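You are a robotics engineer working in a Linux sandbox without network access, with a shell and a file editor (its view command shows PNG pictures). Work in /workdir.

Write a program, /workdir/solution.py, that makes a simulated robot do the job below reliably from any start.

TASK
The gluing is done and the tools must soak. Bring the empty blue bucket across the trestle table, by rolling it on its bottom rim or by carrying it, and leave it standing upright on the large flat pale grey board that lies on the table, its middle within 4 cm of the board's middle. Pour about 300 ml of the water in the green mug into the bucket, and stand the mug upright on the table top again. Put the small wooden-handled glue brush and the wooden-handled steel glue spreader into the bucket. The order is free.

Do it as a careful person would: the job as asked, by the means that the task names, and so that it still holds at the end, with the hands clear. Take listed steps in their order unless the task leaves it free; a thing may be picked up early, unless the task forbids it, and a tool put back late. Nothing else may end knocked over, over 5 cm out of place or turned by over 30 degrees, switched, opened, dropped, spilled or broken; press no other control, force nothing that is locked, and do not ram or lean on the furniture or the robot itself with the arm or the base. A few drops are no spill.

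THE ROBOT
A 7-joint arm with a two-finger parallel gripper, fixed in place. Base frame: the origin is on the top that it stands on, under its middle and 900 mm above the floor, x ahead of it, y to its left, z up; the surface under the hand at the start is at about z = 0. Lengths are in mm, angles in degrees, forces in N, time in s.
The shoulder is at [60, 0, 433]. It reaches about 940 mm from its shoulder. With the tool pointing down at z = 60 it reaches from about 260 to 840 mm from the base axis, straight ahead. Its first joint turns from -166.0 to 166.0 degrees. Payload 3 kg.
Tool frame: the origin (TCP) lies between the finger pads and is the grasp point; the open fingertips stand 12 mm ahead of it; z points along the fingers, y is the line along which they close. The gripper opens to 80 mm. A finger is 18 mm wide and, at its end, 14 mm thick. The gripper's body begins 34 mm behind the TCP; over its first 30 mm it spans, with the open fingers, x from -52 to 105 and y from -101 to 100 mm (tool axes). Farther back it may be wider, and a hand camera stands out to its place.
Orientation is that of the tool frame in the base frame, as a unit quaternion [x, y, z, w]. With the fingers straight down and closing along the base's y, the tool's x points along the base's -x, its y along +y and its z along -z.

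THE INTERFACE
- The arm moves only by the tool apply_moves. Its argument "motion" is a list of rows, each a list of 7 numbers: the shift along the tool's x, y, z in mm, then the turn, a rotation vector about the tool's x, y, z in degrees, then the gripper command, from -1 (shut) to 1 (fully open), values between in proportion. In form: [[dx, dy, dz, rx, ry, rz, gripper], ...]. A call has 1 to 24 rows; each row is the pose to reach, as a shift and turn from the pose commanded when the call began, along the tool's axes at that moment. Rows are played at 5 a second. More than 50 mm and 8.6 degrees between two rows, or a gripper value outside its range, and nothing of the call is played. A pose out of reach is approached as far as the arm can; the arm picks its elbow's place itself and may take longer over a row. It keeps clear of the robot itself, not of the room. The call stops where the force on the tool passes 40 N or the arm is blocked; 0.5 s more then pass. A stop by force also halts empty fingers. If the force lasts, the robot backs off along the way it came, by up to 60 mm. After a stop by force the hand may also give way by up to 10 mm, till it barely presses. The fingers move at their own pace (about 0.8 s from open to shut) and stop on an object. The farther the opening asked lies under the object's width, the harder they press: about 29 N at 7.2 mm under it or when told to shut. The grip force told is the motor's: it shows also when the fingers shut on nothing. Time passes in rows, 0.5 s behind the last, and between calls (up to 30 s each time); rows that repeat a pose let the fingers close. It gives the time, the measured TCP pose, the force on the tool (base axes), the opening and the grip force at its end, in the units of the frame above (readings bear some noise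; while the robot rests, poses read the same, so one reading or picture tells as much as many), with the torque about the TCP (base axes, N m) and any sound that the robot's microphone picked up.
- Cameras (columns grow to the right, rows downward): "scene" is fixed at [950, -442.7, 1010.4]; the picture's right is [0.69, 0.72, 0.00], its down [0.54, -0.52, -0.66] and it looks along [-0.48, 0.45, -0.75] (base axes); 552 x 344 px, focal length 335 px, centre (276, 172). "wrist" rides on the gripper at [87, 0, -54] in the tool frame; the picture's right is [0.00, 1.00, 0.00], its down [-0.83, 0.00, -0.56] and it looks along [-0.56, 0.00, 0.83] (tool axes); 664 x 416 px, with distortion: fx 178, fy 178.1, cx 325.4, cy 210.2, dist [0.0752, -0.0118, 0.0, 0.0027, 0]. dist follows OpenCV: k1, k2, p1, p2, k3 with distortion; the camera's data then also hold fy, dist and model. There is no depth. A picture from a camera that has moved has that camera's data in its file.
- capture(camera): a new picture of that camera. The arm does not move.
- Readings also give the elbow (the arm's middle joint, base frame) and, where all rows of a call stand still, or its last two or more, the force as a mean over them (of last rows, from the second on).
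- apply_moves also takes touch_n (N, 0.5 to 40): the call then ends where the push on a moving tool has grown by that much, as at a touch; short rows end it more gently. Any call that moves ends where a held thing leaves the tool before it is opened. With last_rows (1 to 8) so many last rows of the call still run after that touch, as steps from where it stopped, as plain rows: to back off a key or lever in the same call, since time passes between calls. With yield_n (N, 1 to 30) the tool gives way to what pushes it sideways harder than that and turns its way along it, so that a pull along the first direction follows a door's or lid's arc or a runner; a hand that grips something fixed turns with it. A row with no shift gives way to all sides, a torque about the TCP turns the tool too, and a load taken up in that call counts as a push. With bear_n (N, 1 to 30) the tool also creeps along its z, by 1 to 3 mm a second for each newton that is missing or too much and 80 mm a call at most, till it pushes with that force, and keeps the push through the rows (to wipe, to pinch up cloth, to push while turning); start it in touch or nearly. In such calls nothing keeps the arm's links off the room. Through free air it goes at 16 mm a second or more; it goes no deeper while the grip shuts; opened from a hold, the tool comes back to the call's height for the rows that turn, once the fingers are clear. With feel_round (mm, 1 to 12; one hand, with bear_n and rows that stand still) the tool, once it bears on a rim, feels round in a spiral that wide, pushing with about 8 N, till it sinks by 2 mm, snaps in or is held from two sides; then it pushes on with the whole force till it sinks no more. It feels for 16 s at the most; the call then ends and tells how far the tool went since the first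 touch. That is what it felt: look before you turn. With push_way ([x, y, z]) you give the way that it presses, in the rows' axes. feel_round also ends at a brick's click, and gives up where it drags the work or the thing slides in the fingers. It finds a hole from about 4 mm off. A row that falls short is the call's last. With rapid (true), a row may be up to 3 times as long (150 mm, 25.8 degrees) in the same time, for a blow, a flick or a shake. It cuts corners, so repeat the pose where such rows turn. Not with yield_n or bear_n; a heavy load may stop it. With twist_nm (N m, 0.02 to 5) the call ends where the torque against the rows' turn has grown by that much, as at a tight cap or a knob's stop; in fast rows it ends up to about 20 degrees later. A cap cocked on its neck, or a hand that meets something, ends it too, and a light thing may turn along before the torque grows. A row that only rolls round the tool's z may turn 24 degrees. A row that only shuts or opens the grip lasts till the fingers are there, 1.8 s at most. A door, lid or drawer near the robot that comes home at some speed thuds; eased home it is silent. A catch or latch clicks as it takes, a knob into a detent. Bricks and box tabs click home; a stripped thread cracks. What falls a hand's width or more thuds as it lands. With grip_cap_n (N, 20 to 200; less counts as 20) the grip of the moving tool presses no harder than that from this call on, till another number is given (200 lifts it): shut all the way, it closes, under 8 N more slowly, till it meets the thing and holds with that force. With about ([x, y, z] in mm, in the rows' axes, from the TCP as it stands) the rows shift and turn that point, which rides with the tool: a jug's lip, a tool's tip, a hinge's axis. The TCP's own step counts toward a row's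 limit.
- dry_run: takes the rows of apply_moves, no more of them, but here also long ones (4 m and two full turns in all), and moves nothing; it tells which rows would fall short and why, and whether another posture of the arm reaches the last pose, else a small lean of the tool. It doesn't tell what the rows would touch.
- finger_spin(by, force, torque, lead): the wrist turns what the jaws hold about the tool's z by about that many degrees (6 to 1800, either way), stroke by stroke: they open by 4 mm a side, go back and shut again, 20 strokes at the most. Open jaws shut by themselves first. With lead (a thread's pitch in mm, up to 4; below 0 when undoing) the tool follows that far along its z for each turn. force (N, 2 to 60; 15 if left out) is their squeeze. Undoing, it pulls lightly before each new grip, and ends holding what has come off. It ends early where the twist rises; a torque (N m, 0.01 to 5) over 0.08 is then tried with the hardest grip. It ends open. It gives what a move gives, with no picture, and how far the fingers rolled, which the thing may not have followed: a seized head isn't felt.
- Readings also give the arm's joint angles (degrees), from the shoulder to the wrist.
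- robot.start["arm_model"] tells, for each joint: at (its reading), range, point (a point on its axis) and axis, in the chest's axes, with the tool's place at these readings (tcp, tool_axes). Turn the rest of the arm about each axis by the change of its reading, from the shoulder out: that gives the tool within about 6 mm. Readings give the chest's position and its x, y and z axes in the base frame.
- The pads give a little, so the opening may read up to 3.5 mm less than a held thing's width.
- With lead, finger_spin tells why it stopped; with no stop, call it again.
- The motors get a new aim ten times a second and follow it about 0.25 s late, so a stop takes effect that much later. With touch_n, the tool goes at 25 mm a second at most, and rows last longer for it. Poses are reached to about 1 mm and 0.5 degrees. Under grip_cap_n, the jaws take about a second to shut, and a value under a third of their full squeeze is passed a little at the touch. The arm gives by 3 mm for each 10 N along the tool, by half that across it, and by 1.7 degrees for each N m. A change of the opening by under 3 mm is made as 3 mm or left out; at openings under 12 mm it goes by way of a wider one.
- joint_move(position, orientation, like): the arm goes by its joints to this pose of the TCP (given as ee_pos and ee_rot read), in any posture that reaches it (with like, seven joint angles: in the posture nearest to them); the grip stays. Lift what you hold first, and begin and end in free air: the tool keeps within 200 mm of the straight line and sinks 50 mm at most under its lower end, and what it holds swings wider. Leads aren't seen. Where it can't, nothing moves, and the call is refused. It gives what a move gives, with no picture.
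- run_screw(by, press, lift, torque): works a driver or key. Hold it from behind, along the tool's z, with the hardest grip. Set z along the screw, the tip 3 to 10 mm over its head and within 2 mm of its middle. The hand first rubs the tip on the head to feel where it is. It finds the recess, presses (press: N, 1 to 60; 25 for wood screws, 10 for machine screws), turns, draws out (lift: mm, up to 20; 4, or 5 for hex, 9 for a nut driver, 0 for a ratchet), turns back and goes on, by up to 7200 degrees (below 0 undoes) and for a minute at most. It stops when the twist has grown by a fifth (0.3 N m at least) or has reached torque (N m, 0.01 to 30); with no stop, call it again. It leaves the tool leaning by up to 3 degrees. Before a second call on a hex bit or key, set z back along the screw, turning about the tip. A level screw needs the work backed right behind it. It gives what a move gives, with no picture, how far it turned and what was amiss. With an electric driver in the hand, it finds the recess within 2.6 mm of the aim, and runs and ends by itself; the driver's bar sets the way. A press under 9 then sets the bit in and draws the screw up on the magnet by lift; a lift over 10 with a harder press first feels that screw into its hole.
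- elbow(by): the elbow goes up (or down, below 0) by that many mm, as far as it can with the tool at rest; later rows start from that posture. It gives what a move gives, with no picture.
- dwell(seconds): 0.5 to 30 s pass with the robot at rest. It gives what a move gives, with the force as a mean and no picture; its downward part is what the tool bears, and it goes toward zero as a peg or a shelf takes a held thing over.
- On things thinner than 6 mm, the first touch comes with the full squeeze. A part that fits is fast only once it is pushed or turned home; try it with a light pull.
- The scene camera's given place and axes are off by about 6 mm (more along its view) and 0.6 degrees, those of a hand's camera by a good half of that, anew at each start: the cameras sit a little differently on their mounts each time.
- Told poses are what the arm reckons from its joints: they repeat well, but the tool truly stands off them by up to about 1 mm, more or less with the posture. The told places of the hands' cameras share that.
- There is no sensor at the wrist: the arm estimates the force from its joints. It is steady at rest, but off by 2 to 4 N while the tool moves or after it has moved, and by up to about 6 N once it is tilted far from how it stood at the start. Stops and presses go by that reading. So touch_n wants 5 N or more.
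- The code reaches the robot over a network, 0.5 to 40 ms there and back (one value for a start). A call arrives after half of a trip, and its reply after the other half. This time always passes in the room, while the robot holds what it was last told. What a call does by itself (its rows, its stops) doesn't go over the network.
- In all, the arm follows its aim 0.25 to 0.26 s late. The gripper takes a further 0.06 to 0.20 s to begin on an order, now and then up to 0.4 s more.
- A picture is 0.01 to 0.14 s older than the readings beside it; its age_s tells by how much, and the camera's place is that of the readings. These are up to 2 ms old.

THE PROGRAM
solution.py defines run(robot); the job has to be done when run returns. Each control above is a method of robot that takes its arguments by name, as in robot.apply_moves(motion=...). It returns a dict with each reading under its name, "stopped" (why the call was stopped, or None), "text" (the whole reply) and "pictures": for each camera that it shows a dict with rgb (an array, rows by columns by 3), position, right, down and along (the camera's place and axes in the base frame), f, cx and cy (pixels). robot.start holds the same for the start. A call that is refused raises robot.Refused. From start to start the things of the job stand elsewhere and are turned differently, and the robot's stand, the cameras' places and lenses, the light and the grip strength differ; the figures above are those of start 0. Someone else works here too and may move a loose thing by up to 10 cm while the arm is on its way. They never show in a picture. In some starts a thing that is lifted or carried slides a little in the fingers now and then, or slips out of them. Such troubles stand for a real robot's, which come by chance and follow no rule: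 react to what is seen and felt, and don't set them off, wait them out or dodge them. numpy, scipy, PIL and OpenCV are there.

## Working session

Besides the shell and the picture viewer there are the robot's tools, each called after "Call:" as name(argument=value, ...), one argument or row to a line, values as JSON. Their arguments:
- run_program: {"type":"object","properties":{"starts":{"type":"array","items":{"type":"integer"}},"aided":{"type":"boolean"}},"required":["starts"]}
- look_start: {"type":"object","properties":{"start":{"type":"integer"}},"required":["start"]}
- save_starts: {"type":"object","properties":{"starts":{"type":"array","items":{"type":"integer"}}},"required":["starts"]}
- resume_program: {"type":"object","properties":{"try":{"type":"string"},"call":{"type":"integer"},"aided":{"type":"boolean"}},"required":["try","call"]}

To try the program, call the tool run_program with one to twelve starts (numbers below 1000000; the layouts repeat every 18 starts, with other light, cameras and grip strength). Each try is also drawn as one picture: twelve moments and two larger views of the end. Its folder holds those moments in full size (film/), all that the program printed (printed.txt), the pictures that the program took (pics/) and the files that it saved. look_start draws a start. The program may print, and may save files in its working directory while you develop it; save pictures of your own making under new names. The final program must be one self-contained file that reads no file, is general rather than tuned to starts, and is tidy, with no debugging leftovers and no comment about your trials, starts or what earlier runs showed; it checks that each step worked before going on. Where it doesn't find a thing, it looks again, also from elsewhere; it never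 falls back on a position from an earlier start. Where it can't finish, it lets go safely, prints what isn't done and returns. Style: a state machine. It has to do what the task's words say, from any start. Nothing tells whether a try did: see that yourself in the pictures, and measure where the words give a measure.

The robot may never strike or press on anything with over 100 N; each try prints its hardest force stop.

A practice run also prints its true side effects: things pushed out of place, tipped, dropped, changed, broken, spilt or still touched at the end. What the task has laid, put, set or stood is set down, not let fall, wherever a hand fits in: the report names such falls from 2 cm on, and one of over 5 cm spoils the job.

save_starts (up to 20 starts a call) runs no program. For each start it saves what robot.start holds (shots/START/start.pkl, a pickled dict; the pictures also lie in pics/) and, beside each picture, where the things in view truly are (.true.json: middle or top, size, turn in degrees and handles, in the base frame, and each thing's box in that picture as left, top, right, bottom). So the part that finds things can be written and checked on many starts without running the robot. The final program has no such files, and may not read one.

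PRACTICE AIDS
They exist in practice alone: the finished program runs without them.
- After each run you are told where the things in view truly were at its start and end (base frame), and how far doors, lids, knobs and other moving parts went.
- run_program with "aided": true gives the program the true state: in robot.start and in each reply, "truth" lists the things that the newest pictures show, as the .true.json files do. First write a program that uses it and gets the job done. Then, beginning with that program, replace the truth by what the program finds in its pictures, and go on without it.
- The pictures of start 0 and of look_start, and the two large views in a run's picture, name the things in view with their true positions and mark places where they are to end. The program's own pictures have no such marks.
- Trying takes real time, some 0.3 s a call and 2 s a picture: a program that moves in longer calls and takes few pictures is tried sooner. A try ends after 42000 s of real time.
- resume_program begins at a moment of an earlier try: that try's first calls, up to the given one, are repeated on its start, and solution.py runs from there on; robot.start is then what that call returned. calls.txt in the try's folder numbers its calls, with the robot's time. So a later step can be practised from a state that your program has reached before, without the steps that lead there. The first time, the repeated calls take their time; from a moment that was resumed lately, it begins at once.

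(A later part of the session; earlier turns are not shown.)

```bash
cd /workdir && ls dev runs && cat dev/base.py dev/kin.py dev/common.py dev/view.py dev/load.py
```

```text
dev:
base.py
common.py
e1.py
e2.py
e3.py
e4.py
e5.py
e6.py
kin.py
load.py
view.py

runs:
002_start0
003_start13
004_start13
004_start14
004_start17
004_start2
005_start4
006_start1
006_start2
006_start3
006_start5
006_start6
007_start18
007_start19
007_start20
007_start21
007_start22
007_start23
007_start24
007_start25
007_start26
import json, pickle
import numpy as np
from scipy.spatial.transform import Rotation as Rot

def unit(v):
    v=np.asarray(v,float); return v/np.linalg.norm(v)
def frame(z,y):
    z=unit(z); y=np.asarray(y,float); y=unit(y-z*(y@z)); return np.column_stack([np.cross(y,z),y,z])
def rot(axis,deg): return Rot.from_rotvec(unit(axis)*np.radians(deg)).as_matrix()
def dirv(deg): return np.array([np.cos(np.radians(deg)),np.sin(np.radians(deg)),0.])
Z=np.array([0,0,1.])
def down(yaw): return rot(Z,yaw)@np.diag([-1.,1,-1])

class Arm:
    def __init__(s,robot):
        s.r=robot; s.grip=1.0 if robot.start['gripper_width']>60 else -1.0; s.take(robot.start); s.n=0
    def take(s,o):
        s.o=o
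        if 'ee_pos' in o:
            s.p=np.array(o['ee_pos'],float); s.R=Rot.from_quat(o['ee_rot']).as_matrix()
            s.w=o['gripper_width']; s.f=np.array(o['contact_force']); s.t=np.array(o['ft_torque']); s.q=np.array(o['joint angles'])
        if o.get('truth'): s.truth=o['truth']
        return o
    def thing(s,name):
        t=s.truth
        if isinstance(t,dict): t=t['things']
        for x in t:
            if x['name']==name: return x
    def log(s,tag=''):
        print(tag,'t',s.o.get('time_s'),'p',s.p,'z',s.R[:,2].round(3),'w',s.w,'gf',s.o.get('gripper_force'),'F',s.f,'T',s.t,'q',s.q,'stop',s.o.get('stopped'))
    def path(s,poses,step=40,turn=7,**kw):
        pts=[];p,R=s.p,s.R
        for P,Q in poses:
            P=np.asarray(P,float); rv=Rot.from_matrix(R.T@Q).as_rotvec()
            n=max(1,int(np.ceil(max(np.linalg.norm(P-p)/step,np.degrees(np.linalg.norm(rv))/turn))))
            for k in range(1,n+1): pts.append((p+(P-p)*k/n,R@Rot.from_rotvec(rv*k/n).as_matrix()))
            p,R=P,Q
        for i in range(0,len(pts),24):
            rows=[list(map(float,np.r_[s.R.T@(P-s.p),np.degrees(Rot.from_matrix(s.R.T@Q).as_rotvec()),s.grip])) for P,Q in pts[i:i+24]]
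            o=s.take(s.r.apply_moves(motion=rows,**kw))
            if o['stopped']: print('STOP',o['text']); return o
        return o
    def go(s,P,Q=None,**kw): return s.path([(P,s.R if Q is None else Q)],**kw)
    def jaws(s,w,n=3,**kw):
        s.grip=float(np.clip(w/40-1,-1,1))
        return s.take(s.r.apply_moves(motion=[[0,0,0,0,0,0,s.grip]]*n,**kw))
    def cap(s,cam='wrist',tag=None):
        o=s.r.capture(camera=cam); s.take(o); return o['pictures'][cam]
class Kinematics:
    """The arm's geometry, worked on many postures at once (degrees, mm, base frame)."""
    EASY = np.array([0.0, 0.0, 0.0, 110.0, 0.0, 70.0, -45.0])
    PULL = np.array([0.1, 0.1, 1.0, 0.1, 0.3, 0.1, 0.05])

    def __init__(self, start):
        model = start["arm_model"]
        chest = np.array(start["chest position"], float)
        self.at = np.array(model["at"], float)
        self.low, self.high = np.array(model["range"], float).T
        self.point = np.array(model["point"], float) + chest
        self.axis = np.array([unit(a) for a in model["axis"]])
        self.tcp = np.array(model["tcp"], float) + chest
        self.tool = Rot.from_matrix(np.array(model["tool_axes"], float).T).as_matrix()
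        self.skew = np.array([np.cross(np.eye(3), a) for a in self.axis])

    def forward(self, q):
        """TCP places, tool axes, and each joint's point and axis."""
        turn = np.radians(q - self.at)
        R, t = np.tile(np.eye(3), (len(q), 1, 1)), np.zeros((len(q), 3))
        points, axes = [], []
        for i, K in enumerate(self.skew):
            points.append(R @ self.point[i] + t)
            axes.append(R @ self.axis[i])
            angle = turn[:, i, None, None]
            R = R @ (np.eye(3) + np.sin(angle) * K + (1 - np.cos(angle)) * (K @ K))
            t = points[-1] - R @ self.point[i]
        return R @ self.tcp + t, R @ self.tool, np.stack(points, 1), np.stack(axes, 1)

    def solve(self, q, places, turns, rounds, ease=0.1):
        """Postures near q that reach the poses, and by how much they miss them (mm)."""
        for k in range(rounds + 1):
            p, R, points, axes = self.forward(q)
            error = np.hstack([(places - p) / 300, Rot.from_matrix(turns @ R.transpose(0, 2, 1)).as_rotvec()])
            size = np.linalg.norm(error, axis=1)
            if k == rounds:
                return q, size * 300
            error *= np.minimum(1, 0.4 / (size + 1e-9))[:, None]
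            J = np.concatenate([np.cross(axes, p[:, None] - points) / 300, axes], 2).transpose(0, 2, 1)
            inverse = J.transpose(0, 2, 1) @ np.linalg.inv(J @ J.transpose(0, 2, 1) + 1e-3 * np.eye(6))
            wish = ease * self.PULL * (self.EASY - q)
            wish += 3 * ease * (np.maximum(0, self.low + 25 - q) - np.maximum(0, q - self.high + 25))
            wish = np.radians(wish)[..., None] * (k < rounds - 3)
            step = wish + inverse @ (error[..., None] - J @ wish)
            q = np.clip(q + np.degrees(step[..., 0]), self.low, self.high)

    def seeds(self, places, turns):
        """Elbow-up postures from which to solve for these poses."""
        q = np.tile([0.0, 15.0, 0.0, 110.0, 0.0, 55.0, 0.0], (len(places), 1))
        q[:, 0] = np.degrees(np.arctan2(places[:, 1], places[:, 0]))
        mismatch = self.forward(q)[1].transpose(0, 2, 1) @ turns
        roll = np.degrees(np.arctan2(mismatch[:, 1, 0] - mismatch[:, 0, 1], mismatch[:, 0, 0] + mismatch[:, 1, 1]))
        middle = (self.low[6] + self.high[6]) / 2
        q[:, 6] = np.clip(middle + wrap(roll - middle), self.low[6], self.high[6])
        return q

    def margin(self, q):
        return np.minimum(q - self.low, self.high - q).min(axis=1)

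    def spheres(self, q):
        """Balls that cover the forearm, the wrist and the hand: middles and radii."""
        p, R, points, axes = self.forward(q)
        elbow, wrist = points[:, 3], points[:, 4]
        arm = [elbow + (wrist - elbow) * s for s in (0, 0.25, 0.5, 0.75, 1)]
        arm += [wrist + axes[:, 5] * 70, wrist - axes[:, 5] * 70]
        hand = p[:, None] + HAND_BALLS[:, :3] @ R.transpose(0, 2, 1)
        return np.concatenate([np.stack(arm, 1), hand], 1), np.r_[[80] * 4, 65, 55, 55, HAND_BALLS[:, 3]]

HAND_BALLS = np.array([[0, y, z, 28] for y in (-78, -39, 0, 39, 78) for z in (-58, -85)]
                      + [[0, 0, -130, 52], [0, 0, -190, 55], [0, 0, -240, 52], [87, 0, -62, 30], [-32, 0, -75, 28]], float)
def wrap(d): return (d+180)%360-180
np.set_printoptions(suppress=True,precision=2,linewidth=200)
def az(p): return np.degrees(np.arctan2(p[1],p[0]))
def arc(p,R,P,Q,n=8):
    rv=Rot.from_matrix(Q@R.T).as_rotvec(); out=[]
    for k in range(1,n+1):
        t=k/n; r=np.hypot(*p[:2])*(1-t)+np.hypot(*P[:2])*t
        out.append((dirv(az(p)*(1-t)+az(P)*t)*r+Z*(p[2]*(1-t)+P[2]*t),Rot.from_rotvec(rv*t).as_matrix()@R))
    return out
def rate(K,paths,obst=()):
    P=np.array([[x[0] for x in p] for p in paths]); R=np.array([[x[1] for x in p] for p in paths])
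    q,miss=K.solve(K.seeds(P[:,0],R[:,0]),P[:,0],R[:,0],40); q0=q; mar=K.margin(q); clr=np.full(len(q),99.)
    for k in range(P.shape[1]):
        q,m=K.solve(q,P[:,k],R[:,k],8,0.03); miss=np.maximum(miss,m); mar=np.minimum(mar,K.margin(q))
        c,r=K.spheres(q)
        for (x,y,rr,h) in obst:
            clr=np.minimum(clr,(np.hypot(np.maximum(0,np.hypot(c[...,0]-x,c[...,1]-y)-rr),np.maximum(0,c[...,2]-h))-r).min(1))
    return q0,miss,mar,clr
def fly(a,K,p,R,q=None):
    if q is None: q=K.solve(K.seeds(p[None],R[None]),p[None],R[None],40)[0][0]
    return a.take(a.r.joint_move(position=list(map(float,p)),orientation=list(map(float,Rot.from_matrix(R).as_quat())),like=list(map(float,q))))
def lookpose(P,h,yaw,tilt=34):
    R=down(yaw)@rot([0,1,0],tilt); return np.array([P[0],P[1],h])-R@np.array([87,0,-54]),R
def show(a,n):
    t=a.thing(n); return '%s c %s tilt %s yaw %s foot %s'%(n,t['centre'],t['tilt'],t['yaw'],t['foot_top_z']) if t else None
class View:
    """One picture with its camera's geometry and a few colour measures."""

    def __init__(self, picture):
        self.rgb = np.asarray(picture["rgb"], np.float32)[..., :3]
        self.origin = np.array(picture["position"], float)
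        self.axes = np.array([picture[k] for k in ("right", "down", "along")], float)
        self.focal = np.array([picture["f"], picture.get("fy") or picture["f"]], float)
        self.centre = np.array([picture["cx"], picture["cy"]], float) - 0.5
        dist = picture.get("dist")
        self.dist = np.zeros(5) if dist is None else np.array(dist, float)

    def _distort(self, xy):
        k1, k2, p1, p2, k3 = self.dist
        x, y = xy[..., 0], xy[..., 1]
        rr = x * x + y * y
        radial = 1 + rr * (k1 + rr * (k2 + rr * k3))
        return np.stack([x * radial + 2 * p1 * x * y + p2 * (rr + 2 * x * x),
                         y * radial + p1 * (rr + 2 * y * y) + 2 * p2 * x * y], -1)

    def project(self, points):
        """Pixels of base-frame points; those outside the lens's field land far off the picture."""
        local = (np.asarray(points, float) - self.origin) @ self.axes.T
        xy = local[..., :2] / np.maximum(local[..., 2:], 1e-3)
        inside = (xy ** 2).sum(-1, keepdims=True) < 4.8
        return np.where(inside, self._distort(np.where(inside, xy, 0)) * self.focal + self.centre, -1e4)

    def rays(self, pixels):
        seen = (np.asarray(pixels, float) - self.centre) / self.focal
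        xy = seen.copy()
        for _ in range(12):
            xy += (seen - self._distort(xy)) * 0.9
        return np.concatenate([xy, np.ones(xy.shape[:-1] + (1,))], -1) @ self.axes

    def on_plane(self, pixels, height):
        rays = self.rays(pixels)
        return self.origin + rays * ((height - self.origin[2]) / np.minimum(rays[..., 2:], -1e-3))

    @staticmethod
    def read(image, pixels):
        """The image at these pixels, NaN outside it."""
        grid = np.asarray(pixels, np.float32)
        flat = grid.reshape(-1, grid.shape[-2], 2) if grid.ndim > 1 else grid.reshape(1, 1, 2)
        values = cv2.remap(image, flat, None, cv2.INTER_LINEAR, borderValue=(np.nan,) * 4)
        return values.reshape(grid.shape[:-1] + image.shape[2:])

    def sample(self, image, points):
        return self.read(image, self.project(points))
import json, numpy as np, cv2
from PIL import Image
def load(path):
    d=json.load(open(path.replace('.png','.json'))); d['rgb']=np.array(Image.open(path).convert('RGB')); return d
```

```bash
cd /workdir && cat dev/e4.py dev/e5.py dev/e6.py
```

```text
def best(K,C,obst):
    q0,miss,mar,clr=rate(K,C,obst); i=np.argmax(np.minimum(mar,35)+np.minimum(clr,40)-miss*10-0.05*np.abs(q0[:,4])); print('plan',q0[i],miss[i],mar[i],clr[i]); return i,q0[i]
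def run(robot):
    a=Arm(robot); K=Kinematics(robot.start)
    T={n:a.thing(n) for n in ['washing bucket','board offcut','mug','glue brush','glue spreader']}
    b=np.array(T['washing bucket']['centre']); m=np.array(T['mug']['centre']); hy=T['mug']['yaw']; bo=np.array(T['board offcut']['centre'])
    m=m+dirv(hy)*21.5
    C=[]
    for ang in range(0,360,30):
        for s in (1,-1):
            u=dirv(az(b)+ang); u2=dirv(az(bo)+ang); g=np.r_[b[:2],232]+u*117; g2=np.r_[bo[:2],240]+u2*117; R=frame(-Z,s*u); R2=frame(-Z,s*u2)
            C.append([(g+Z*170,R),(g,R),(g+Z*170,R)]+arc(g+Z*170,R,g2+Z*162,R2,6)+[(g2,R2)])
    i,q=best(K,C,[]); c=C[i]; fly(a,K,*c[0],q); a.jaws(50); a.go(c[1][0]+Z*40,c[1][1]); a.go(*c[1],step=10); a.jaws(0,5); a.log('shut'); a.cap()
    a.go(*c[2],step=10); print(show(a,'washing bucket')); a.cap(); a.path(c[3:-1],step=20,turn=3); a.log('over');print(show(a,'washing bucket')); a.cap()
    a.go(c[-1][0]+Z*60,c[-1][1],step=15); a.go(c[-1][0]-Z*10,c[-1][1],step=3,touch_n=12); a.log('set'); print(show(a,'washing bucket')); a.jaws(50); a.go(c[-1][0]+Z*160)
    bk=np.array(a.thing('washing bucket')['centre']); print(bk-bo)
    for yaw in (0,-180):
        fly(a,K,*lookpose(bk,500,az(bk)+yaw)); a.cap(); print(show(a,'washing bucket'))
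    def levels():
        for off,yaw in ((0,0),(45,0),(-45,0)):
            a.go(*lookpose(m+dirv(az(m))*off,260,az(m)+yaw)); a.cap(); print(show(a,'mug'))
    fly(a,K,*lookpose(m,500,az(m))); t=a.thing('mug'); m=np.array(t['centre'])+dirv(t['yaw'])*21.5; hy=t['yaw']; levels()
    C=[];I=[]
    def pose(th,d2,s):
        Q=rot(np.cross(Z,d2),th); lip=np.r_[bk[:2],258+25+120*np.cos(np.radians(th))]+d2*10
        return lip-Q@(d2*98+Z*26),Q@frame(-Z,-s*d2)
    for ang in range(0,360,15):
        if not 40<abs(wrap(ang-hy-180))<120: continue
        for s in (1,-1):
            for turn in (-60,-30,0,30,60):
                g=m+dirv(ang)*48; g[2]=94; R=frame(-Z,s*dirv(ang)); d2=-dirv(ang+az(bk)-az(m)+turn)
                C.append([(g+Z*285,R),(g,R),(g+Z*285,R)]+arc(g+Z*285,R,*pose(0,d2,s),5)+[pose(t,d2,s) for t in (20,40,60,75)]); I.append((d2,s))
    i,q=best(K,C,[(bk[0],bk[1],120,258)]); c=C[i]; d2,s=I[i]; g,R=c[1]
    a.go(a.p+Z*220); fly(a,K,*c[0],q); a.jaws(36); a.go(g+Z*45,R); a.go(g,R,step=10); a.jaws(0,5); a.log('mug shut'); a.cap(); print(show(a,'mug'))
    a.go(g+Z*50,R,step=5); a.go(*c[2],step=15); a.log('up'); a.cap(); print(show(a,'mug'))
    a.path(c[3:8],step=15,turn=2); a.path([pose(t,d2,s) for t in range(2,31,2)]); a.log('30'); a.cap(); print(show(a,'mug'))
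    a.path([pose(t,d2,s) for t in np.arange(30.6,60.1,0.6)]); 
    for k in range(2):
        a.take(robot.dwell(seconds=3)); a.log('pour'); a.cap(); print(show(a,'mug'))
    a.path([pose(t,d2,s) for t in range(58,-1,-2)]); a.take(robot.dwell(seconds=3))
    a.path(c[2:7][::-1],step=15,turn=2); a.go(g+Z*40,R,step=15); a.go(g-Z*10,R,step=3,touch_n=9); a.log('set'); a.jaws(36); a.go(g+Z*120)
    levels()
    a.go(a.p+Z*220)
    # spreader
    t=a.thing('glue spreader'); sp=np.array(t['centre']); h=dirv(t['yaw']); g=sp+h*88; g[2]=16; al=np.radians(36)
    R=frame(-Z*np.cos(al)-h*np.sin(al),np.cross(h,Z))
    if R[2,0]<0: R=R@np.diag([-1,-1,1])
    C=[[(g+Z*380,R),(g+Z*200,R),(g,R)]]; i,q=best(K,C,[(m[0],m[1],50,120)])
    fly(a,K,g+Z*380,R,q); a.jaws(55); a.go(g+Z*30,R); a.cap(); a.go(g,R,step=4,touch_n=8); a.log('at spreader'); a.jaws(0,5); a.log('shut'); a.go(g+Z*50,R,step=10); a.cap();print(show(a,'glue spreader'))
    a.go(g+Z*470,R); a.log('up')
    R3=rot(Z,az(bk)-az(g))@rot(R[:,1],-36-20)@R
    a.path(arc(a.p,a.R,np.r_[bk[:2],480]-unit(R3[:,0]*[1,1,0])*25,R3)); a.log('over'); a.cap(); a.cap('scene'); print(show(a,'glue spreader'))
    a.go(np.r_[a.p[:2],290]); a.cap(); print(show(a,'glue spreader')); a.jaws(50); a.go(np.r_[a.p[:2],450]); fly(a,K,*lookpose(bk,450,az(bk))); a.cap(); print(show(a,'glue spreader'))
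def best(K,C,obst,bonus=0):
    q0,miss,mar,clr=rate(K,C,obst); sc=np.minimum(mar,25)+np.minimum(clr,40)-miss*10-0.05*np.abs(q0[:,4])+bonus
    ok=(miss<2)&(mar>7)&(clr>12); sc[~ok]-=1000; i=np.argmax(sc); print('plan',ok.sum(),'of',len(ok),q0[i],round(miss[i],1),round(mar[i]),round(clr[i])); return (i,q0[i]) if ok[i] else (None,None)
def grasp(c,yaw,s,lean,roll=0,flip=False,w=46):
    h=dirv(yaw); R=frame(-Z*np.cos(np.radians(lean))-h*np.sin(np.radians(lean)),np.cross(h,Z))
    if (R[:,0]@h>0)!=flip: R=R@np.diag([-1,-1,1])
    R=rot(h,roll)@R
    tips=np.array([[x,y,12] for x in(-9,9) for y in (-w/2-14,w/2+14)])
    z=2-(tips@R.T)[:,2].min()
    body=np.array([[x,y,-34] for x,yy in ((-22,101),(22,101),(-52,30),(105,25)) for y in (-yy,yy)])
    return np.r_[c[:2],z]+h*s,R,z+(body@R.T)[:,2].min()
def high(g,R,z=400):
    r=np.hypot(*g[:2]); return np.r_[g[:2]*min(r,680)/r,z],R
def run(robot):
    a=Arm(robot); K=Kinematics(robot.start); K.low[3]=30
    T={n:a.thing(n) for n in ['washing bucket','board offcut','mug','glue brush','glue spreader']}
    b=np.array(T['washing bucket']['centre']); m=np.array(T['mug']['centre']); hy=T['mug']['yaw']; bo=np.array(T['board offcut']['centre'])
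    gap={457:0,359:15,273:35,537:70,491:200}.get(int(b[0]),0); print('GAP',gap)
    m=m+dirv(hy)*21.5
    C=[]
    for ang in range(0,360,30):
        for s in (1,-1):
            u=dirv(az(b)+ang); u2=dirv(az(bo)+ang); g=np.r_[b[:2],232]+u*117; g2=np.r_[bo[:2],240]+u2*117; R=frame(-Z,s*u); R2=frame(-Z,s*u2)
            C.append([(g+Z*170,R),(g,R),(g+Z*170,R)]+arc(g+Z*170,R,g2+Z*162,R2,6)+[(g2,R2)])
    i,q=best(K,C,[]); c=C[i]; fly(a,K,*c[0],q); a.jaws(50); a.go(c[1][0]+Z*40,c[1][1]); a.go(*c[1],step=10); a.jaws(0,5)
    a.go(*c[2],step=10); a.path(c[3:-1],step=20,turn=3)
    a.go(c[-1][0]+Z*60,c[-1][1],step=15); a.go(c[-1][0]-Z*10,c[-1][1],step=3,touch_n=12); a.jaws(50); a.go(c[-1][0]+Z*160); a.cap()
    bk=np.array(a.thing('washing bucket')['centre']); print('bucket off',bk-bo)
    obst=[(bk[0],bk[1],120,258),(m[0],m[1],60,120),(30,0,220,100)]
    for name,L,S in (('glue spreader',210,(50,25,80)),('glue brush',200,(20,50,-25,-60))):
        t=T[name]; c0=np.array(t['centre']); yaw=t['yaw']
        C=[];I=[]
        for s in S:
            for lean in (0,-15,15,-25,25,-35,35):
                for roll in (0,-8,8):
                    for flip in (False,True):
                        g,R,low=grasp(c0,yaw,s,lean,roll,flip)
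                        if low>10: C.append([high(g,R),(g+Z*100,R),(g,R)]); I.append((s,lean,roll,flip))
        i,q=best(K,C,obst,np.array([-abs(x[1])*.1-abs(x[2])-S.index(x[0])*4 for x in I])); print(name,I[i]); c=C[i]; s0,lean,roll,flip=I[i]
        fly(a,K,*c[0],q); a.jaws(46); a.go(*c[1]); a.cap(); a.go(c[2][0]+Z*25,c[2][1]); a.go(*c[2],step=4,touch_n=8); a.jaws(0,5); a.log('shut'); a.go(*c[1],step=15); a.cap(); print(show(a,name)); a.go(*c[0])
        C=[];I=[]
        for y2 in range(0,360,20):
            c2=b-dirv(y2)*30
            g,R,_=grasp(c2,y2,s0,lean,roll,flip); g2,R2,_=grasp(c2,y2,L/2-17,36)
            C.append([high(g,R),(g+Z*100,R),(g,R)]); I.append([high(g2,R2),(g2+Z*100,R2),(g2,R2)])
        _,mi,ma,cl=rate(K,I,obst); i,q=best(K,C,obst,np.minimum(ma,30)+np.minimum(cl,40)-mi*10); c=C[i]
        fly(a,K,*c[0],q); a.go(c[2][0]+Z*25,c[2][1]); a.go(*c[2],step=4,touch_n=8); a.jaws(46); a.go(*c[1]); a.cap(); a.go(*c[0])
        t=a.thing(name); print(show(a,name)); g,R,_=grasp(np.array(t['centre']),t['yaw'],L/2-17,36); c=[high(g,R),(g+Z*130,R),(g,R)]
        i,q=best(K,[c],obst)
        if i is None: continue
        fly(a,K,*c[0],q); a.go(*c[1]); a.cap(); a.go(g+Z*25,R); a.go(g,R,step=4,touch_n=8); a.jaws(0,5); a.log('end grasp'); a.cap(); a.go(*c[1],step=15); a.cap(); print(show(a,name)); a.go(*high(g,R,480))
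        C=[]; beta=28; e=R.T@(np.r_[np.array(t['centre'])[:2],t['centre'][2]]-dirv(t['yaw'])*L/2-g)
        for y2 in range(0,360,15):
            R3=down(y2)@rot([0,1,0],-beta); u=unit(R3[:,0]*[1,1,0]); p=np.r_[bk[:2],8+5+gap-(R3@e)[2]]-u*29
            C.append([(np.r_[p[:2],480],R3),(p,R3)])
        i,q=best(K,C,obst[1:]); c=C[i]; print('tip rel',c[1][0]+c[1][1]@e-bk, 'x',c[1][1][:,0])
        fly(a,K,*c[0],q); a.cap(); a.go(np.r_[c[1][0][:2],max(310,c[1][0][2])],c[1][1]); a.cap(); print(show(a,name)); a.go(*c[1],step=5,touch_n=8); a.log('in'); a.cap(); a.cap('scene'); print(show(a,name),show(a,'washing bucket'))
        a.jaws(50); a.cap(); print(show(a,name)); a.go(*c[0],step=15); a.cap(); print(show(a,name),show(a,'washing bucket'))
    fly(a,K,*lookpose(bk,480,az(bk))); a.cap()
def run(robot):
    a=Arm(robot); K=Kinematics(robot.start); K.low[3]=30
    T={n:a.thing(n) for n in ['washing bucket','board offcut','mug','glue brush','glue spreader']}
    b=np.array(T['washing bucket']['centre']); m=np.array(T['mug']['centre']); bo=np.array(T['board offcut']['centre']); m=m+dirv(T['mug']['yaw'])*21.5
    def shot(tag):
        a.take(robot.dwell(seconds=0.5)); a.cap(); print('SHOT',json.dumps(dict(tag=tag,p=a.p.tolist(),R=a.R.tolist(),w=a.w,truth=a.truth)))
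    for azm in (-45,10,65):
        fly(a,K,*lookpose(dirv(azm)*420,620,azm,17)); shot('survey')
    for off in (-110,110):
        fly(a,K,*lookpose(bo+dirv(az(bo)+90)*off,500,az(bo),28)); shot('board')
    for rel in (-75,45,165):
        fly(a,K,np.r_[b[:2],420],down(az(b)+rel)); shot('bucket')
    fly(a,K,*lookpose(m,500,az(m)))
    for off in (-40,40):
        a.go(*lookpose(m+dirv(az(m)+90)*off,260,az(m))); shot('mug')
    a.go(*lookpose(m,500,az(m)))
    for n in ('glue spreader','glue brush'):
        c=np.array(T[n]['centre']); r=np.hypot(*c[:2]); p=c*min(r-80,720)/r
        fly(a,K,np.r_[p[:2],380],down(az(c))); a.go(np.r_[p[:2],260]); shot(n); a.go(np.r_[p[:2],380])
```

```bash
cd /workdir && ls runs/007_start18 runs/007_start18/pics && head -c 3000 runs/007_start18/printed.txt; cat /tmp/mont.py; echo; cat /tmp/c2.py; cat runs/007_start18/pics/001_wrist.json; cat shots/0/pics/000_scene.true.json | head -c 3000
```

```text
runs/007_start18:
calls.txt
film
film.png
pics
printed.txt
solution.py

runs/007_start18/pics:
000_scene.json
000_scene.png
000_wrist.json
000_wrist.png
003_wrist.json
003_wrist.png
007_wrist.json
007_wrist.png
010_wrist.json
010_wrist.png
014_wrist.json
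014_wrist.png
017_wrist.json
017_wrist.png
021_wrist.json
021_wrist.png
025_wrist.json
025_wrist.png
028_wrist.json
028_wrist.png
033_wrist.json
033_wrist.png
037_wrist.json
037_wrist.png
043_wrist.json
043_wrist.png
049_wrist.json
049_wrist.png
SHOT {"tag": "survey", "p": [344.9, -345.0, 543.1], "R": [[-0.6758289140903154, 0.7060316546705078, -0.211600050762588], [0.6749185850028528, 0.7081750749697472, 0.20729922047451027], [0.296209693455923, -0.002713999782160567, -0.9551190772400738]], "w": 80.0, "truth": [{"name": "washing bucket", "centre": [444.0, -147.0, 125.0], "size": [240.0, 240.0, 250.0], "yaw": 153.0, "tilt": 0, "foot_top_z": [0.0, 250.0]}, {"name": "board offcut", "centre": [150.0, 477.0, 4.0], "size": [250.0, 360.0, 8.0], "yaw": -69.0, "tilt": 0, "foot_top_z": [0.0, 8.0]}, {"name": "mug", "centre": [370.0, 109.0, 60.0], "size": [143.0, 100.0, 120.0], "yaw": 46.0, "tilt": 0, "foot_top_z": [0.0, 120.0]}, {"name": "trestle table", "top": [359.0, 58.0, 0.0], "size": [740.0, 1200.0], "yaw": -127.0}, {"name": "glue brush", "centre": [870.0, 110.0, 8.0], "size": [200.0, 30.0, 15.0], "yaw": -45.0, "tilt": 0, "foot_top_z": [0.0, 15.0]}, {"name": "glue spreader", "centre": [649.0, 252.0, 9.0], "size": [210.0, 70.0, 18.0], "yaw": -35.0, "tilt": 0, "foot_top_z": [0.0, 18.0]}]}
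SHOT {"tag": "survey", "p": [480.0, 84.5, 543.1], "R": [[-0.9426175524429329, -0.16975115255343387, -0.287500775708998], [-0.1615116216221627, 0.9854827312163318, -0.05232382397511326], [0.29220907909829585, -0.0028866383874861616, -0.9563501039950516]], "w": 80.0, "truth": [{"name": "washing bucket", "centre": [444.0, -147.0, 125.0], "size": [240.0, 240.0, 250.0], "yaw": 153.0, "tilt": 0, "foot_top_z": [0.0, 250.0]}, {"name": "board offcut", "centre": [150.0, 477.0, 4.0], "size": [250.0, 360.0, 8.0], "yaw": -69.0, "tilt": 0, "foot_top_z": [0.0, 8.0]}, {"name": "mug", "centre": [370.0, 109.0, 60.0], "size": [143.0, 100.0, 120.0], "yaw": 46.0, "tilt": 0, "foot_top_z": [0.0, 120.0]}, {"name": "trestle table", "top": [359.0, 58.0, 0.0], "size": [740.0, 1200.0], "yaw": -127.0}, {"name": "glue brush", "centre": [870.0, 110.0, 8.0], "size": [200.0, 30.0, 15.0], "yaw": -45.0, "tilt": 0, "foot_top_z": [0.0, 15.0]}, {"name": "glue spreader", "centre": [649.0, 252.0, 9.0], "size": [210.0, 70.0, 18.0], "yaw": -35.0, "tilt": 0, "foot_top_z": [0.0, 18.0]}]}
SHOT {"tag": "survey", "p": [206.1, 441.4, 542.6], "R": [[-0.40506443182842206, -0.906046679282689, -0.1224835541137244], [-0.86762187978733, 0.4231774353428854, -0.26106154816617105], [0.28836622510588444, 0.0005226637830044178, -0.9575200504640895]], "w": 80.0, "truth": [{"name": "washing bucket", "centre": [444.0, -147.0, 125.0], "size": [240.0, 240.0, 250.0], "yaw": 153.0, "tilt": 0, "foot_top_z": [0.0, 250.0]}, {"name": "board offcut", "centre": [150.0, 477.0, 4.0], "size": [250.0, 360.0, 8.0], "yaw": -69.0, "tilt": 0, "foot_top_z": [0.0, 8.0]}, {"name": "mug", "centre": [370.0, 109.0, 60.0], "size": [143.0, 100.0, 120.0], "yaw": 46.0, "tilt": 0, "foot_top_z": [0.0, 120.0]}, {"name": "trestle table", "top": [359.0, 58.0, 0.0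], "size": [740.0, 1200.0], "yaw": -127.0}, {"name": "glue brush", "centre": [870.0, 110.0, 8.0], "size": [200.0, 30.0, 15.0], "yaw": -45.0, "tiimport sys
from PIL import Image
def mont(files,out,cols,scale=1):
    ims=[Image.open(f).convert('RGB') for f in files]
    w=int(max(i.width for i in ims)*scale);h=int(max(i.height for i in ims)*scale)
    rows=(len(ims)+cols-1)//cols
    M=Image.new('RGB',(w*cols,h*rows))
    for k,i in enumerate(ims):
        M.paste(i.resize((int(i.width*scale),int(i.height*scale)),Image.LANCZOS),((k%cols)*w,(k//cols)*h))
    M.save(out)
if __name__=='__main__':
    mont(sys.argv[4:],sys.argv[1],int(sys.argv[2]),float(sys.argv[3]))

import json, pickle
import numpy as np
from scipy.spatial.transform import Rotation as Rot

def unit(v):
    v=np.asarray(v,float); return v/np.linalg.norm(v)
def frame(z,y):
    z=unit(z); y=np.asarray(y,float); y=unit(y-z*(y@z)); return np.column_stack([np.cross(y,z),y,z])
def rot(axis,deg): return Rot.from_rotvec(unit(axis)*np.radians(deg)).as_matrix()
def dirv(deg): return np.array([np.cos(np.radians(deg)),np.sin(np.radians(deg)),0.])
Z=np.array([0,0,1.])
def down(yaw): return rot(Z,yaw)@np.diag([-1.,1,-1])

class Arm:
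    def __init__(s,robot):
        s.r=robot; s.grip=1.0 if robot.start['gripper_width']>60 else -1.0; s.take(robot.start); s.n=0
    def take(s,o):
        s.o=o
        if 'ee_pos' in o:
            s.p=np.array(o['ee_pos'],float); s.R=Rot.from_quat(o['ee_rot']).as_matrix()
            s.w=o['gripper_width']; s.f=np.array(o['contact_force']); s.t=np.array(o['ft_torque']); s.q=np.array(o['joint angles'])
        if o.get('truth'): s.truth=o['truth']
        return o
    def thing(s,name):
        t=s.truth
        if isinstance(t,dict): t=t['things']
        for x in t:
            if x['name']==name: return x
    def log(s,tag=''):
        print(tag,'t',s.o.get('time_s'),'p',s.p,'z',s.R[:,2].round(3),'w',s.w,'gf',s.o.get('gripper_force'),'F',s.f,'T',s.t,'q',s.q,'stop',s.o.get('stopped'))
    def path(s,poses,step=40,turn=7,**kw):
        pts=[];p,R=s.p,s.R
        for P,Q in poses:
            P=np.asarray(P,float); rv=Rot.from_matrix(R.T@Q).as_rotvec()
            n=max(1,int(np.ceil(max(np.linalg.norm(P-p)/step,np.degrees(np.linalg.norm(rv))/turn))))
            for k in range(1,n+1): pts.append((p+(P-p)*k/n,R@Rot.from_rotvec(rv*k/n).as_matrix()))
            p,R=P,Q
        for i in range(0,len(pts),24):
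            rows=[list(map(float,np.r_[s.R.T@(P-s.p),np.degrees(Rot.from_matrix(s.R.T@Q).as_rotvec()),s.grip])) for P,Q in pts[i:i+24]]
            o=s.take(s.r.apply_moves(motion=rows,**kw))
            if o['stopped']: print('STOP',o['text']); return o
        return o
    def go(s,P,Q=None,**kw): return s.path([(P,s.R if Q is None else Q)],**kw)
    def jaws(s,w,n=3,**kw):
        s.grip=float(np.clip(w/40-1,-1,1))
        return s.take(s.r.apply_moves(motion=[[0,0,0,0,0,0,s.grip]]*n,**kw))
    def cap(s,cam='wrist',tag=None):
        o=s.r.capture(camera=cam); s.take(o); return o['pictures'][cam]
import json, numpy as np, cv2
from PIL import Image
def load(path):
    d=json.load(open(path.replace('.png','.json'))); d['rgb']=np.array(Image.open(path).convert('RGB')); return d
class View:
    """One picture with its camera's geometry and a few colour measures."""

    def __init__(self, picture):
        self.rgb = np.asarray(picture["rgb"], np.float32)[..., :3]
        self.origin = np.array(picture["position"], float)
        self.axes = np.array([picture[k] for k in ("right", "down", "along")], float)
        self.focal = np.array([picture["f"], picture.get("fy") or picture["f"]], float)
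        self.centre = np.array([picture["cx"], picture["cy"]], float) - 0.5
        dist = picture.get("dist")
        self.dist = np.zeros(5) if dist is None else np.array(dist, float)

    def _distort(self, xy):
        k1, k2, p1, p2, k3 = self.dist
        x, y = xy[..., 0], xy[..., 1]
        rr = x * x + y * y
        radial = 1 + rr * (k1 + rr * (k2 + rr * k3))
        return np.stack([x * radial + 2 * p1 * x * y + p2 * (rr + 2 * x * x),
                         y * radial + p1 * (rr + 2 * y * y) + 2 * p2 * x * y], -1)

    def project(self, points):
        """Pixels of base-frame points; those outside the lens's field land far off the picture."""
        local = (np.asarray(points, float) - self.origin) @ self.axes.T
        xy = local[..., :2] / np.maximum(local[..., 2:], 1e-3)
        inside = (xy ** 2).sum(-1, keepdims=True) < 4.8
        return np.where(inside, self._distort(np.where(inside, xy, 0)) * self.focal + self.centre, -1e4)

    def rays(self, pixels):
        seen = (np.asarray(pixels, float) - self.centre) / self.focal
        xy = seen.copy()
        for _ in range(12):
            xy += (seen - self._distort(xy)) * 0.9
        return np.concatenate([xy, np.ones(xy.shape[:-1] + (1,))], -1) @ self.axes

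    def on_plane(self, pixels, height):
        rays = self.rays(pixels)
        return self.origin + rays * ((height - self.origin[2]) / np.minimum(rays[..., 2:], -1e-3))

    @staticmethod
    def read(image, pixels):
        """The image at these pixels, NaN outside it."""
        grid = np.asarray(pixels, np.float32)
        flat = grid.reshape(-1, grid.shape[-2], 2) if grid.ndim > 1 else grid.reshape(1, 1, 2)
        values = cv2.remap(image, flat, None, cv2.INTER_LINEAR, borderValue=(np.nan,) * 4)
        return values.reshape(grid.shape[:-1] + image.shape[2:])

    def sample(self, image, points):
        return self.read(image, self.project(points))
from scipy.optimize import least_squares
np.set_printoptions(suppress=True,precision=2,linewidth=200)
A=np.radians(np.arange(0,360,4)); U=np.stack([np.cos(A),np.sin(A),0*A],1)
def green(v):
    r,g,b=np.moveaxis(v.rgb,2,0); return ((g-(r+b)/2)/(g+10)).astype(np.float32)
def lin(v):
    r,g,b=np.moveaxis(v.rgb,2,0); return (g-(r+b)/2).astype(np.float32)
def edge(v,img,c,r0,span,sign):
    rs=np.arange(r0-span,r0+span,0.2); P=c+U[:,None]*rs[None,:,None]; val=v.sample(img,P)
    d=sign*np.gradient(cv2.GaussianBlur(val,(0,1),2.5,sigmaY=1e-3),axis=1); k=np.argmax(np.nan_to_num(d,nan=-9),1); return P[np.arange(len(U)),k],d[np.arange(len(U)),k]
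def circ(P):
    f=least_squares(lambda x:np.hypot(P[:,0]-x[0],P[:,1]-x[1])-x[2],[*P[:,:2].mean(0),48],loss='cauchy',f_scale=0.5); return f.x,np.median(abs(f.fun))

def joint(vs,px,x0):
    def res(x): return np.concatenate([np.hypot(*(v.on_plane(p,x[2])[:,:2]-x[:2]).T)-x[3] for v,p in zip(vs,px)])
    f=least_squares(res,x0,loss='cauchy',f_scale=0.4); return f.x,np.median(abs(f.fun))
for run,c0,names in (('005_start4',(345,57),('029','031','033')),('005_start4',(349,62),('079','081','084')),('003_start13',(338.5,-64.5),('021','024','026')),('003_start13',(340.5,-61.5),('083','085'))):
    vs=[];pr=[];pw=[];pi=[];pb=[]
    for n in names:
        v=View(load(f'/workdir/runs/{run}/pics/{n}_wrist.png')); cc=np.array([*c0,120.]); g=green(v); G=v.rgb[...,1].copy()
        for sp in (10,4):
            P,s=edge(v,v.rgb[...,0].copy(),cc,50,sp,1); x,e=circ(P); cc[:2]=x[:2]
        vs.append(v); pr.append(v.project(P))
        P,s=edge(v,G,cc,x[2]-3,1.8,1); pi.append(v.project(P))
        best=max(np.arange(5,110,1.),key=lambda z:np.nanmean(v.sample(g,np.r_[cc[:2],z]+U*48.5)-v.sample(g,np.r_[cc[:2],z]+U*44.5)))
        P,s=edge(v,g,np.r_[cc[:2],best],46.5,4,1); pw.append(v.project(P))
    r=joint(vs,pr,[*cc,50]); w=joint(vs,pw,[*cc[:2],best,46]); print(run,'rim',r,'inner',joint(vs,pi,[*cc,47])[0],'water',w,'depth %.1f'%(r[0][2]-w[0][2]))
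def left(th,H,r):
    s=np.linspace(-r,r,2001); h=np.clip(H-(r-s)*np.tan(np.radians(th)),0,None); return np.trapezoid(h*2*np.sqrt(r*r-s*s),s)/1000
for th in (55,58,60,63,65,68,70):
    print(th,[ (round(left(th,H,47)),round(H-left(th,H,47)*1000/np.pi/47**2,1)) for H in (117,114,112)])
{"time_s": 0.0, "things": [{"name": "washing bucket", "centre": [444.0, -147.0, 125.0], "size": [240.0, 240.0, 250.0], "yaw": 153.0, "tilt": 0, "foot_top_z": [0.0, 250.0], "box": [185, 163, 274, 270]}, {"name": "board offcut", "centre": [150.0, 477.0, 4.0], "size": [250.0, 360.0, 8.0], "yaw": -69.0, "tilt": 0, "foot_top_z": [0.0, 8.0], "box": [255, 91, 348, 145]}, {"name": "mug", "centre": [370.0, 109.0, 60.0], "size": [143.0, 100.0, 120.0], "yaw": 46.0, "tilt": 0, "foot_top_z": [0.0, 120.0], "box": [258, 155, 298, 195]}, {"name": "trestle table", "top": [359.0, 58.0, 0.0], "size": [740.0, 1200.0], "yaw": -127.0}, {"name": "glue brush", "centre": [870.0, 110.0, 8.0], "size": [200.0, 30.0, 15.0], "yaw": -45.0, "tilt": 0, "foot_top_z": [0.0, 15.0], "box": [380, 248, 399, 310]}, {"name": "glue spreader", "centre": [649.0, 252.0, 9.0], "size": [210.0, 70.0, 18.0], "yaw": -35.0, "tilt": 0, "foot_top_z": [0.0, 18.0], "box": [343, 184, 374, 234]}]}cat: runs/007_start18/pics/001_wrist.json: No such file or directory
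```

```bash
cd /workdir && python /tmp/mont.py /tmp/m.png 3 1 runs/007_start18/pics/00[1-9]_wrist.png runs/007_start18/pics/01*_wrist.png 2>&1 | tail -1; ls -la /tmp/m.png
```

```text
-rw-r--r-- 1 agent agent 1635212 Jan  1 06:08 /tmp/m.png
```

```bash
cd /workdir && python /tmp/mont.py /tmp/m.png 3 1 $(ls runs/007_start19/pics/*_wrist.png | tail -12) ; cat runs/007_start19/pics/003_wrist.json; cat runs/007_start19/pics/000_scene.json
```

```text
{"position": [297.3, -297.1, 619.5], "right": [0.7053, 0.7088, 0.0019], "down": [0.6766, -0.6741, 0.2961], "along": [0.2111, -0.2076, -0.9551], "f": 178.0, "cx": 325.4, "cy": 210.2, "fy": 178.1, "dist": [0.0752, -0.0118, 0.0, 0.0027, 0], "model": "radial", "age_s": 0.023}{"position": [940.9, -389.7, 918.1], "right": [0.7063, 0.7079, 0.0], "down": [0.5099, -0.5087, -0.6937], "along": [-0.4911, 0.49, -0.7203], "f": 343.5, "cx": 276.0, "cy": 172.0, "age_s": 0.077}
```

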